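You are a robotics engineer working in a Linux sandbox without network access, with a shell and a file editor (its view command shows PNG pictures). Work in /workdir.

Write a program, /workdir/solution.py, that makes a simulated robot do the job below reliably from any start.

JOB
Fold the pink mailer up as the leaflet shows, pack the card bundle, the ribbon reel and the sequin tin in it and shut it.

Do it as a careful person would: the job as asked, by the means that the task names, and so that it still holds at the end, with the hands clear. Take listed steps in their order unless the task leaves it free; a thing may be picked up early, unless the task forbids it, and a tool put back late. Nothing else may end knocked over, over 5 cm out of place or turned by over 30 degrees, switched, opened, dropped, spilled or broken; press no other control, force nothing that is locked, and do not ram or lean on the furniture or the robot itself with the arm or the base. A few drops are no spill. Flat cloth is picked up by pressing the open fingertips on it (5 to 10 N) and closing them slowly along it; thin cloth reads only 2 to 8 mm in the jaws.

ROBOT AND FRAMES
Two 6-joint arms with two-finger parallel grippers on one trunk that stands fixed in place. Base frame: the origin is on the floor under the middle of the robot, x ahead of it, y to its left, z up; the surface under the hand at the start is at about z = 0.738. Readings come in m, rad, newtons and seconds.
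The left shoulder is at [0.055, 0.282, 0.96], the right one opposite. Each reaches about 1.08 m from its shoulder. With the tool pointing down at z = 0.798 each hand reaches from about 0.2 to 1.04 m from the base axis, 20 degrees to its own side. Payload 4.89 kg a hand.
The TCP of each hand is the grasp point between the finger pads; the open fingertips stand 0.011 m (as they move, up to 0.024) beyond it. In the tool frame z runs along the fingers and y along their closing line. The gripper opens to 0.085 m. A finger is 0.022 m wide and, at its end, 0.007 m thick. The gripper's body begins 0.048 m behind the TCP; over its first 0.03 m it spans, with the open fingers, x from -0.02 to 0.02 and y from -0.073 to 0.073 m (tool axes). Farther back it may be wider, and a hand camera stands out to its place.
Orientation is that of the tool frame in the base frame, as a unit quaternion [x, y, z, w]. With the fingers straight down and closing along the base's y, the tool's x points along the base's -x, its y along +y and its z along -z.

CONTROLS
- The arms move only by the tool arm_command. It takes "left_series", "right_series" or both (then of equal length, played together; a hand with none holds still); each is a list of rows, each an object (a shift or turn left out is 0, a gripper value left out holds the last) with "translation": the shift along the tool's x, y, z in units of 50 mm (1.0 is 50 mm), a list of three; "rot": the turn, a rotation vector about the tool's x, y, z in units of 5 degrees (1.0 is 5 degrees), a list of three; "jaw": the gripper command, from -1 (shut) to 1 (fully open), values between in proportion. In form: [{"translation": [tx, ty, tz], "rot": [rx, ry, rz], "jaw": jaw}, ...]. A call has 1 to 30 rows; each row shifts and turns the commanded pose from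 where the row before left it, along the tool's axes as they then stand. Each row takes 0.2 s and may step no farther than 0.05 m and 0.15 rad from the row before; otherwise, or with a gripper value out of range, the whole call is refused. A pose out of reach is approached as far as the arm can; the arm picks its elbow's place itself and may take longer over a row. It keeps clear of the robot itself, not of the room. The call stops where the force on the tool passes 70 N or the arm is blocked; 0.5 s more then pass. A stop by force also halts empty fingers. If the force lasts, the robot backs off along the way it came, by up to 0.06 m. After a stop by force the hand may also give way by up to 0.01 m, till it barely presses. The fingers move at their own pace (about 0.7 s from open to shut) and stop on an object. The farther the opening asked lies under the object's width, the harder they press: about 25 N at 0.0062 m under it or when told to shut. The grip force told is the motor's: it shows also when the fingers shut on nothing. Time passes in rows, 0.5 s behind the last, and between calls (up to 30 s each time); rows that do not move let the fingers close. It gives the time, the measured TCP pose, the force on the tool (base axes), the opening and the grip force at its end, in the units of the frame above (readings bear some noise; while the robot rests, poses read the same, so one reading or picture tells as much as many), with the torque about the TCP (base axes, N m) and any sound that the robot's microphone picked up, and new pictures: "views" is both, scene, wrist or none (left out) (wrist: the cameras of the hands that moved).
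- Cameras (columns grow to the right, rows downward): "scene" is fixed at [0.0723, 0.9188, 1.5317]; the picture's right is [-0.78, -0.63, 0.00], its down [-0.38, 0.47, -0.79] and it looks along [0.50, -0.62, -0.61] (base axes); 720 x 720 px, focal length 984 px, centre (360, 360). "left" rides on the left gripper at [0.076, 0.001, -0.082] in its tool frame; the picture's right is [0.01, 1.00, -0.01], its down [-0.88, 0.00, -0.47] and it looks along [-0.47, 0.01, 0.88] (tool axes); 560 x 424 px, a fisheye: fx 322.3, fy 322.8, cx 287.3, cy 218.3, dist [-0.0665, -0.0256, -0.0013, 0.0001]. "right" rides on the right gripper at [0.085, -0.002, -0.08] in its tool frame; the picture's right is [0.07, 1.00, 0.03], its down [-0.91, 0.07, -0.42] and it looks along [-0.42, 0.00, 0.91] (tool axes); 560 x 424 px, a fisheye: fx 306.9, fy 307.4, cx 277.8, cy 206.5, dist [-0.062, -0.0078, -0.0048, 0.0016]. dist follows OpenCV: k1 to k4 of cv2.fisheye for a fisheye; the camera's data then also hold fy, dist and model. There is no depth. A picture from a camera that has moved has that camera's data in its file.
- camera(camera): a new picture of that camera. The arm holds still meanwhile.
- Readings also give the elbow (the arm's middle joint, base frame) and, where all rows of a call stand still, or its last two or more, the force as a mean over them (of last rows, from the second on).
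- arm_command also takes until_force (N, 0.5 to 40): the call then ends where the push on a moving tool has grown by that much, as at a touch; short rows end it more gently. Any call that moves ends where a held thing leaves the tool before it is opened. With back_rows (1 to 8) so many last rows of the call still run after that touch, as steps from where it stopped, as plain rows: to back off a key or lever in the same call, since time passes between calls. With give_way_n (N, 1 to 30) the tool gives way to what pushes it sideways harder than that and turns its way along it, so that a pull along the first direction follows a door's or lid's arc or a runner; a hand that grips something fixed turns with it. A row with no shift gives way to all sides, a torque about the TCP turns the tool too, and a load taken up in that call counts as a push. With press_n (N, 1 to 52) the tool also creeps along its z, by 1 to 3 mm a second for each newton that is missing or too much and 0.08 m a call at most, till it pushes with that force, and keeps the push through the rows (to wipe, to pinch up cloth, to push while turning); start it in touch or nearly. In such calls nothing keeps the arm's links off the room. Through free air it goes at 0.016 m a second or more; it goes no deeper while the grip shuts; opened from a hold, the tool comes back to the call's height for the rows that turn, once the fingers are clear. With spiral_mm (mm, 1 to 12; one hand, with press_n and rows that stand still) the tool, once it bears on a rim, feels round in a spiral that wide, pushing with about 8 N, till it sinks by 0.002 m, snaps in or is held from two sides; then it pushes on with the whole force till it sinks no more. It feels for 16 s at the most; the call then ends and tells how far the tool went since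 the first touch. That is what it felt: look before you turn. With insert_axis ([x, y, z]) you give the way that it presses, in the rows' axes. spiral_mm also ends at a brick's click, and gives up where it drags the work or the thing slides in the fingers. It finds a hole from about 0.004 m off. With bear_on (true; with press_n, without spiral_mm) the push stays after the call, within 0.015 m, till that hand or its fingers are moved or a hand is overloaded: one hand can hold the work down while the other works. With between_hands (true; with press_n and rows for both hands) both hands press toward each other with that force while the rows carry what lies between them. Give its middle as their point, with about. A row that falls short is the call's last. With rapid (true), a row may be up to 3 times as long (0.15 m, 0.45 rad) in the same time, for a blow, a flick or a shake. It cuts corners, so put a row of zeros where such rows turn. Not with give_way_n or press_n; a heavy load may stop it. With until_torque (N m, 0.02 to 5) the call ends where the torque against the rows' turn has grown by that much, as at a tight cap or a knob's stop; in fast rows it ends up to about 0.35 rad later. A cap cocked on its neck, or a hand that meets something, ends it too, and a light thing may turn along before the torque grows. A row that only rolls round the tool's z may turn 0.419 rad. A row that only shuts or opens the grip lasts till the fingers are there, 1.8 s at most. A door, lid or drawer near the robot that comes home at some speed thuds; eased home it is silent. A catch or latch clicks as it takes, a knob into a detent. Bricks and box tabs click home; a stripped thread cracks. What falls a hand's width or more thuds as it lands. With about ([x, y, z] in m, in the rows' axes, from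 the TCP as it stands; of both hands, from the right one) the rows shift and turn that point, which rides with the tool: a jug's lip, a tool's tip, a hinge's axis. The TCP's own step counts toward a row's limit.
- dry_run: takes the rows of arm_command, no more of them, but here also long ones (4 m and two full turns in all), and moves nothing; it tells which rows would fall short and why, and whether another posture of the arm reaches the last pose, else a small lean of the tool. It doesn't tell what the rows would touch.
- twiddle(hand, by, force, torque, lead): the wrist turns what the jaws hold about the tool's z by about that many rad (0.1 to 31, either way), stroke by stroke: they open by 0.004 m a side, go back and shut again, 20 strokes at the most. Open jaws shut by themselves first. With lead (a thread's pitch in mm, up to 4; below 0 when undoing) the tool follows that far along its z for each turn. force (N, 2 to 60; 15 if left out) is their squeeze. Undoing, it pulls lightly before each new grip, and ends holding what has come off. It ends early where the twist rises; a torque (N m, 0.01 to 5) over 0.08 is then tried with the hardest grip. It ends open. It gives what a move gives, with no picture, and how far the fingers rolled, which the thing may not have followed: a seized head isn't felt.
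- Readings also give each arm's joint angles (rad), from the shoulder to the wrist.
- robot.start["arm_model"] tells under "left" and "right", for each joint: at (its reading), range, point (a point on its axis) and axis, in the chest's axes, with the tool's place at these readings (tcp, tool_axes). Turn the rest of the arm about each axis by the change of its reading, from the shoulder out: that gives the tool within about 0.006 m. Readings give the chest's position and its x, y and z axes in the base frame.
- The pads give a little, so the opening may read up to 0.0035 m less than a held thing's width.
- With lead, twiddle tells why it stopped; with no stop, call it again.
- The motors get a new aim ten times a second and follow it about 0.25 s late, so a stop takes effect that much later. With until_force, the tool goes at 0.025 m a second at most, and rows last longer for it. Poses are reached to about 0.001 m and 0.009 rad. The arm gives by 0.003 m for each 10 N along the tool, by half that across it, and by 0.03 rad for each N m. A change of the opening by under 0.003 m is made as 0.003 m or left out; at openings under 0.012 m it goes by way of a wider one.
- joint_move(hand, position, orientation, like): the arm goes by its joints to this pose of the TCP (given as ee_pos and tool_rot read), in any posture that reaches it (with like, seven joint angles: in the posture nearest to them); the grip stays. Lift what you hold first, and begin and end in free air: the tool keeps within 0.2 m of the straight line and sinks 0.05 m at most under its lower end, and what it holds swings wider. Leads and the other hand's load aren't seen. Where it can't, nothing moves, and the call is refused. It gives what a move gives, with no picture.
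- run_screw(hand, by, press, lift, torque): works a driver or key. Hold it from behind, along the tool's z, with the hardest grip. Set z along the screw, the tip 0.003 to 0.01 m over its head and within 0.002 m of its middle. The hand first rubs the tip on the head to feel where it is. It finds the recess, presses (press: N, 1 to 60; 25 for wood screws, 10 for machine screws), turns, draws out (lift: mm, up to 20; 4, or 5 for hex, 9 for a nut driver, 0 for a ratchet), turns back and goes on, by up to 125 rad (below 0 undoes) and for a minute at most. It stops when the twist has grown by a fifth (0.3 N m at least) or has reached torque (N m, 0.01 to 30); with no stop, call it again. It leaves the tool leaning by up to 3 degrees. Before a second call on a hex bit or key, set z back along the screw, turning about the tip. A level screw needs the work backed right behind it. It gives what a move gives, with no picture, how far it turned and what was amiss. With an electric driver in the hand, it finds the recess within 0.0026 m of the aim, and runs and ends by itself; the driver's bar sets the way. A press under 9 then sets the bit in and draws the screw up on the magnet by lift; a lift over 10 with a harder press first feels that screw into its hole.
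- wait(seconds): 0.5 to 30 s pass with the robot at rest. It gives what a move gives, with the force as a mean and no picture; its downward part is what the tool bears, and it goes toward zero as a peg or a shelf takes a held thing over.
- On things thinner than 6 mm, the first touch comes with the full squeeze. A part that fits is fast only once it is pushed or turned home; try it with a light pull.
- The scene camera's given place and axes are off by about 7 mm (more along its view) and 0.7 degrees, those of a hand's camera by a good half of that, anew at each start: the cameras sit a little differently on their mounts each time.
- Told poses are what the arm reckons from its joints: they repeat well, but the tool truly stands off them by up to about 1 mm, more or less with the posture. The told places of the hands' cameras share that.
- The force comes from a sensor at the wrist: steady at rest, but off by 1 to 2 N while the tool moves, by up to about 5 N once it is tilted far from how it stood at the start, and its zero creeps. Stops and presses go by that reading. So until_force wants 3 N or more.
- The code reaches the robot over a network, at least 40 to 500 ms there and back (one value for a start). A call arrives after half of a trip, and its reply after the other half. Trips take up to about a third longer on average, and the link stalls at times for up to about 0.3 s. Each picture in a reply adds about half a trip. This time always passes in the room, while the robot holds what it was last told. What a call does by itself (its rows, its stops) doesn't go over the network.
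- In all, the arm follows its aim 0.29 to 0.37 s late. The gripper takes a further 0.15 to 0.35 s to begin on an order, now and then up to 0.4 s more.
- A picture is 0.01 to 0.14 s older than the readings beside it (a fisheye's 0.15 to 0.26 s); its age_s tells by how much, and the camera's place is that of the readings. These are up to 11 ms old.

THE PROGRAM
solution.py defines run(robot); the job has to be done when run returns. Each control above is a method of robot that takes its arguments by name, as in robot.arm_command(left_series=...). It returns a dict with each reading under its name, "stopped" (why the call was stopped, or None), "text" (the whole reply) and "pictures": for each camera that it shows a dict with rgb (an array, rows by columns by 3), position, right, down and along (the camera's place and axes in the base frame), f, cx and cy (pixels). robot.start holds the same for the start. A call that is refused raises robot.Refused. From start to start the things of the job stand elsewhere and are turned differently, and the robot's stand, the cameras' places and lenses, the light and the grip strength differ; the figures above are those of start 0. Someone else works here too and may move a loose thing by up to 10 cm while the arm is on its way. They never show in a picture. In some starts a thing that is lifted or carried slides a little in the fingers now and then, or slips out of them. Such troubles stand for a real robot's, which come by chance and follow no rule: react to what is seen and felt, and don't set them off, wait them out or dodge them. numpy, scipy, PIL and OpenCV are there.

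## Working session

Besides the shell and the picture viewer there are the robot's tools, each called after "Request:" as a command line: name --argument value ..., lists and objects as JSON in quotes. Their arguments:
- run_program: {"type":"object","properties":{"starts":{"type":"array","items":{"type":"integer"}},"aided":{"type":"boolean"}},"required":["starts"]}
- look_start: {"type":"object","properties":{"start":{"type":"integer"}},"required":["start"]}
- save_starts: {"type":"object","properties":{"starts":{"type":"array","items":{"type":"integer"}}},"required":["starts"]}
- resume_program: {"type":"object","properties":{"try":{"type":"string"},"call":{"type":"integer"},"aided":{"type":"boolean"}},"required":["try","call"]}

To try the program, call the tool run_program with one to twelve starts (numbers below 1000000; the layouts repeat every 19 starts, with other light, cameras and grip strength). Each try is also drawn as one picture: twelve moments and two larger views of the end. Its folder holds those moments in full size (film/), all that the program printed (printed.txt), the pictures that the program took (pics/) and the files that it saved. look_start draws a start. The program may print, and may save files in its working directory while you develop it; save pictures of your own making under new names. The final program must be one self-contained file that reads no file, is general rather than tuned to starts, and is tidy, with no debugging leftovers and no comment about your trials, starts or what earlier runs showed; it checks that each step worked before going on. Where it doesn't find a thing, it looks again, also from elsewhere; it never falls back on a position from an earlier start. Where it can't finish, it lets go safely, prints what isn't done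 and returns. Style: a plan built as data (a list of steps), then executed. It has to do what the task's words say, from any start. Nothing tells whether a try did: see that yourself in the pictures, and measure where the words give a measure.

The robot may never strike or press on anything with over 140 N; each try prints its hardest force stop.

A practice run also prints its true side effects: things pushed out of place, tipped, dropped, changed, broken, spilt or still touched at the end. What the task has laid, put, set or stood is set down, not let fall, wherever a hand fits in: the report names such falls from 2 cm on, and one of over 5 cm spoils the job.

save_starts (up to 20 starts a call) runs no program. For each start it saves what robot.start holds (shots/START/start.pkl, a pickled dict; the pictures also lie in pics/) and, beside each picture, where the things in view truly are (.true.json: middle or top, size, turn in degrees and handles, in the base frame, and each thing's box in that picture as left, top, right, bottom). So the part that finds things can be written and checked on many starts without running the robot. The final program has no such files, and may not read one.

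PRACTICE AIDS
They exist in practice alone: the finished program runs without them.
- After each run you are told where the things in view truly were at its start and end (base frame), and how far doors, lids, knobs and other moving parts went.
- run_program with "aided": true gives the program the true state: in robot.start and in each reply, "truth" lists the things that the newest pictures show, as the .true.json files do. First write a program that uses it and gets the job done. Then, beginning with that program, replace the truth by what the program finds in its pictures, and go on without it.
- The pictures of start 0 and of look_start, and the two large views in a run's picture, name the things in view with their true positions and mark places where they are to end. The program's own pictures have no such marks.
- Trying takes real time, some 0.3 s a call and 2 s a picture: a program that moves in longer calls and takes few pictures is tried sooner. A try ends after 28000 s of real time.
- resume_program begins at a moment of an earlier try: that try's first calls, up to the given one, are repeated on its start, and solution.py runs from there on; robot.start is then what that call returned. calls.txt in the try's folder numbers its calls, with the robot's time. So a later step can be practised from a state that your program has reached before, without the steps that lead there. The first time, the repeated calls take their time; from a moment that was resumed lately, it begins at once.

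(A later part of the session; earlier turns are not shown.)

View /tmp/a.png

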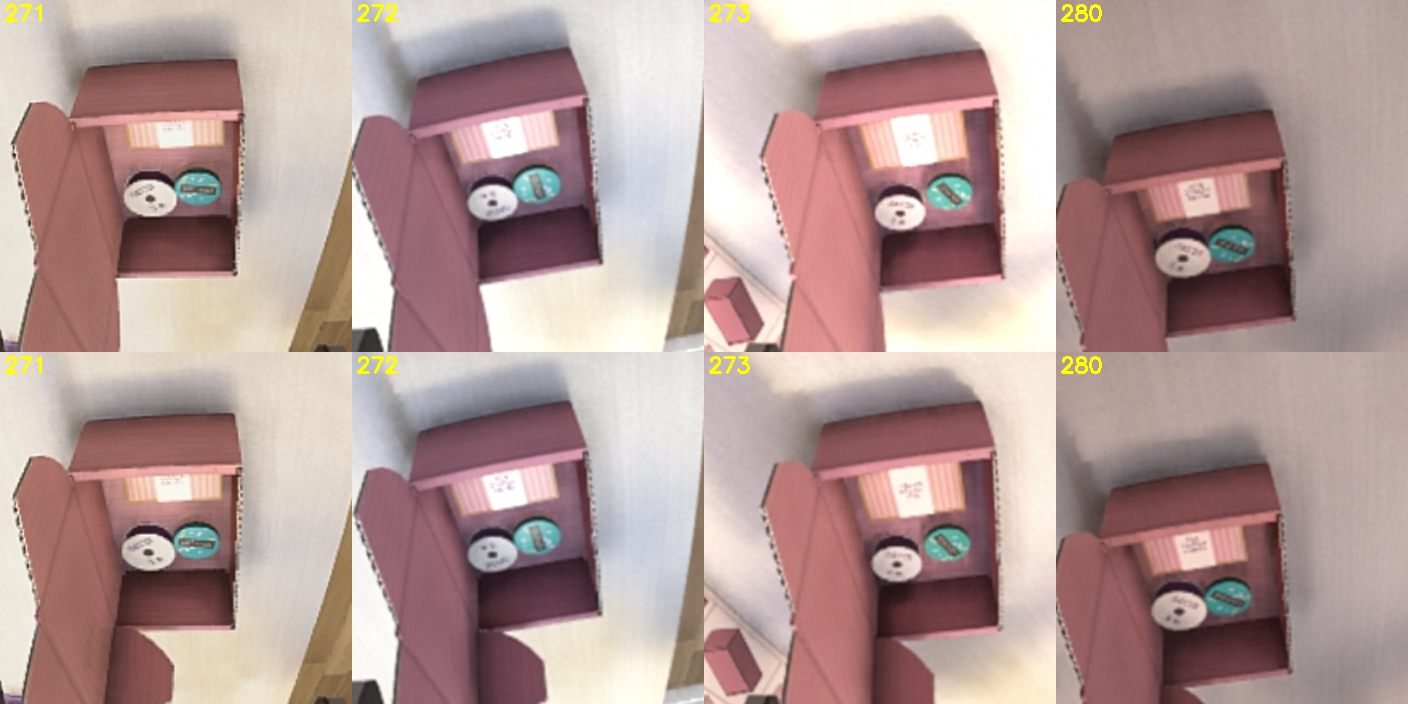

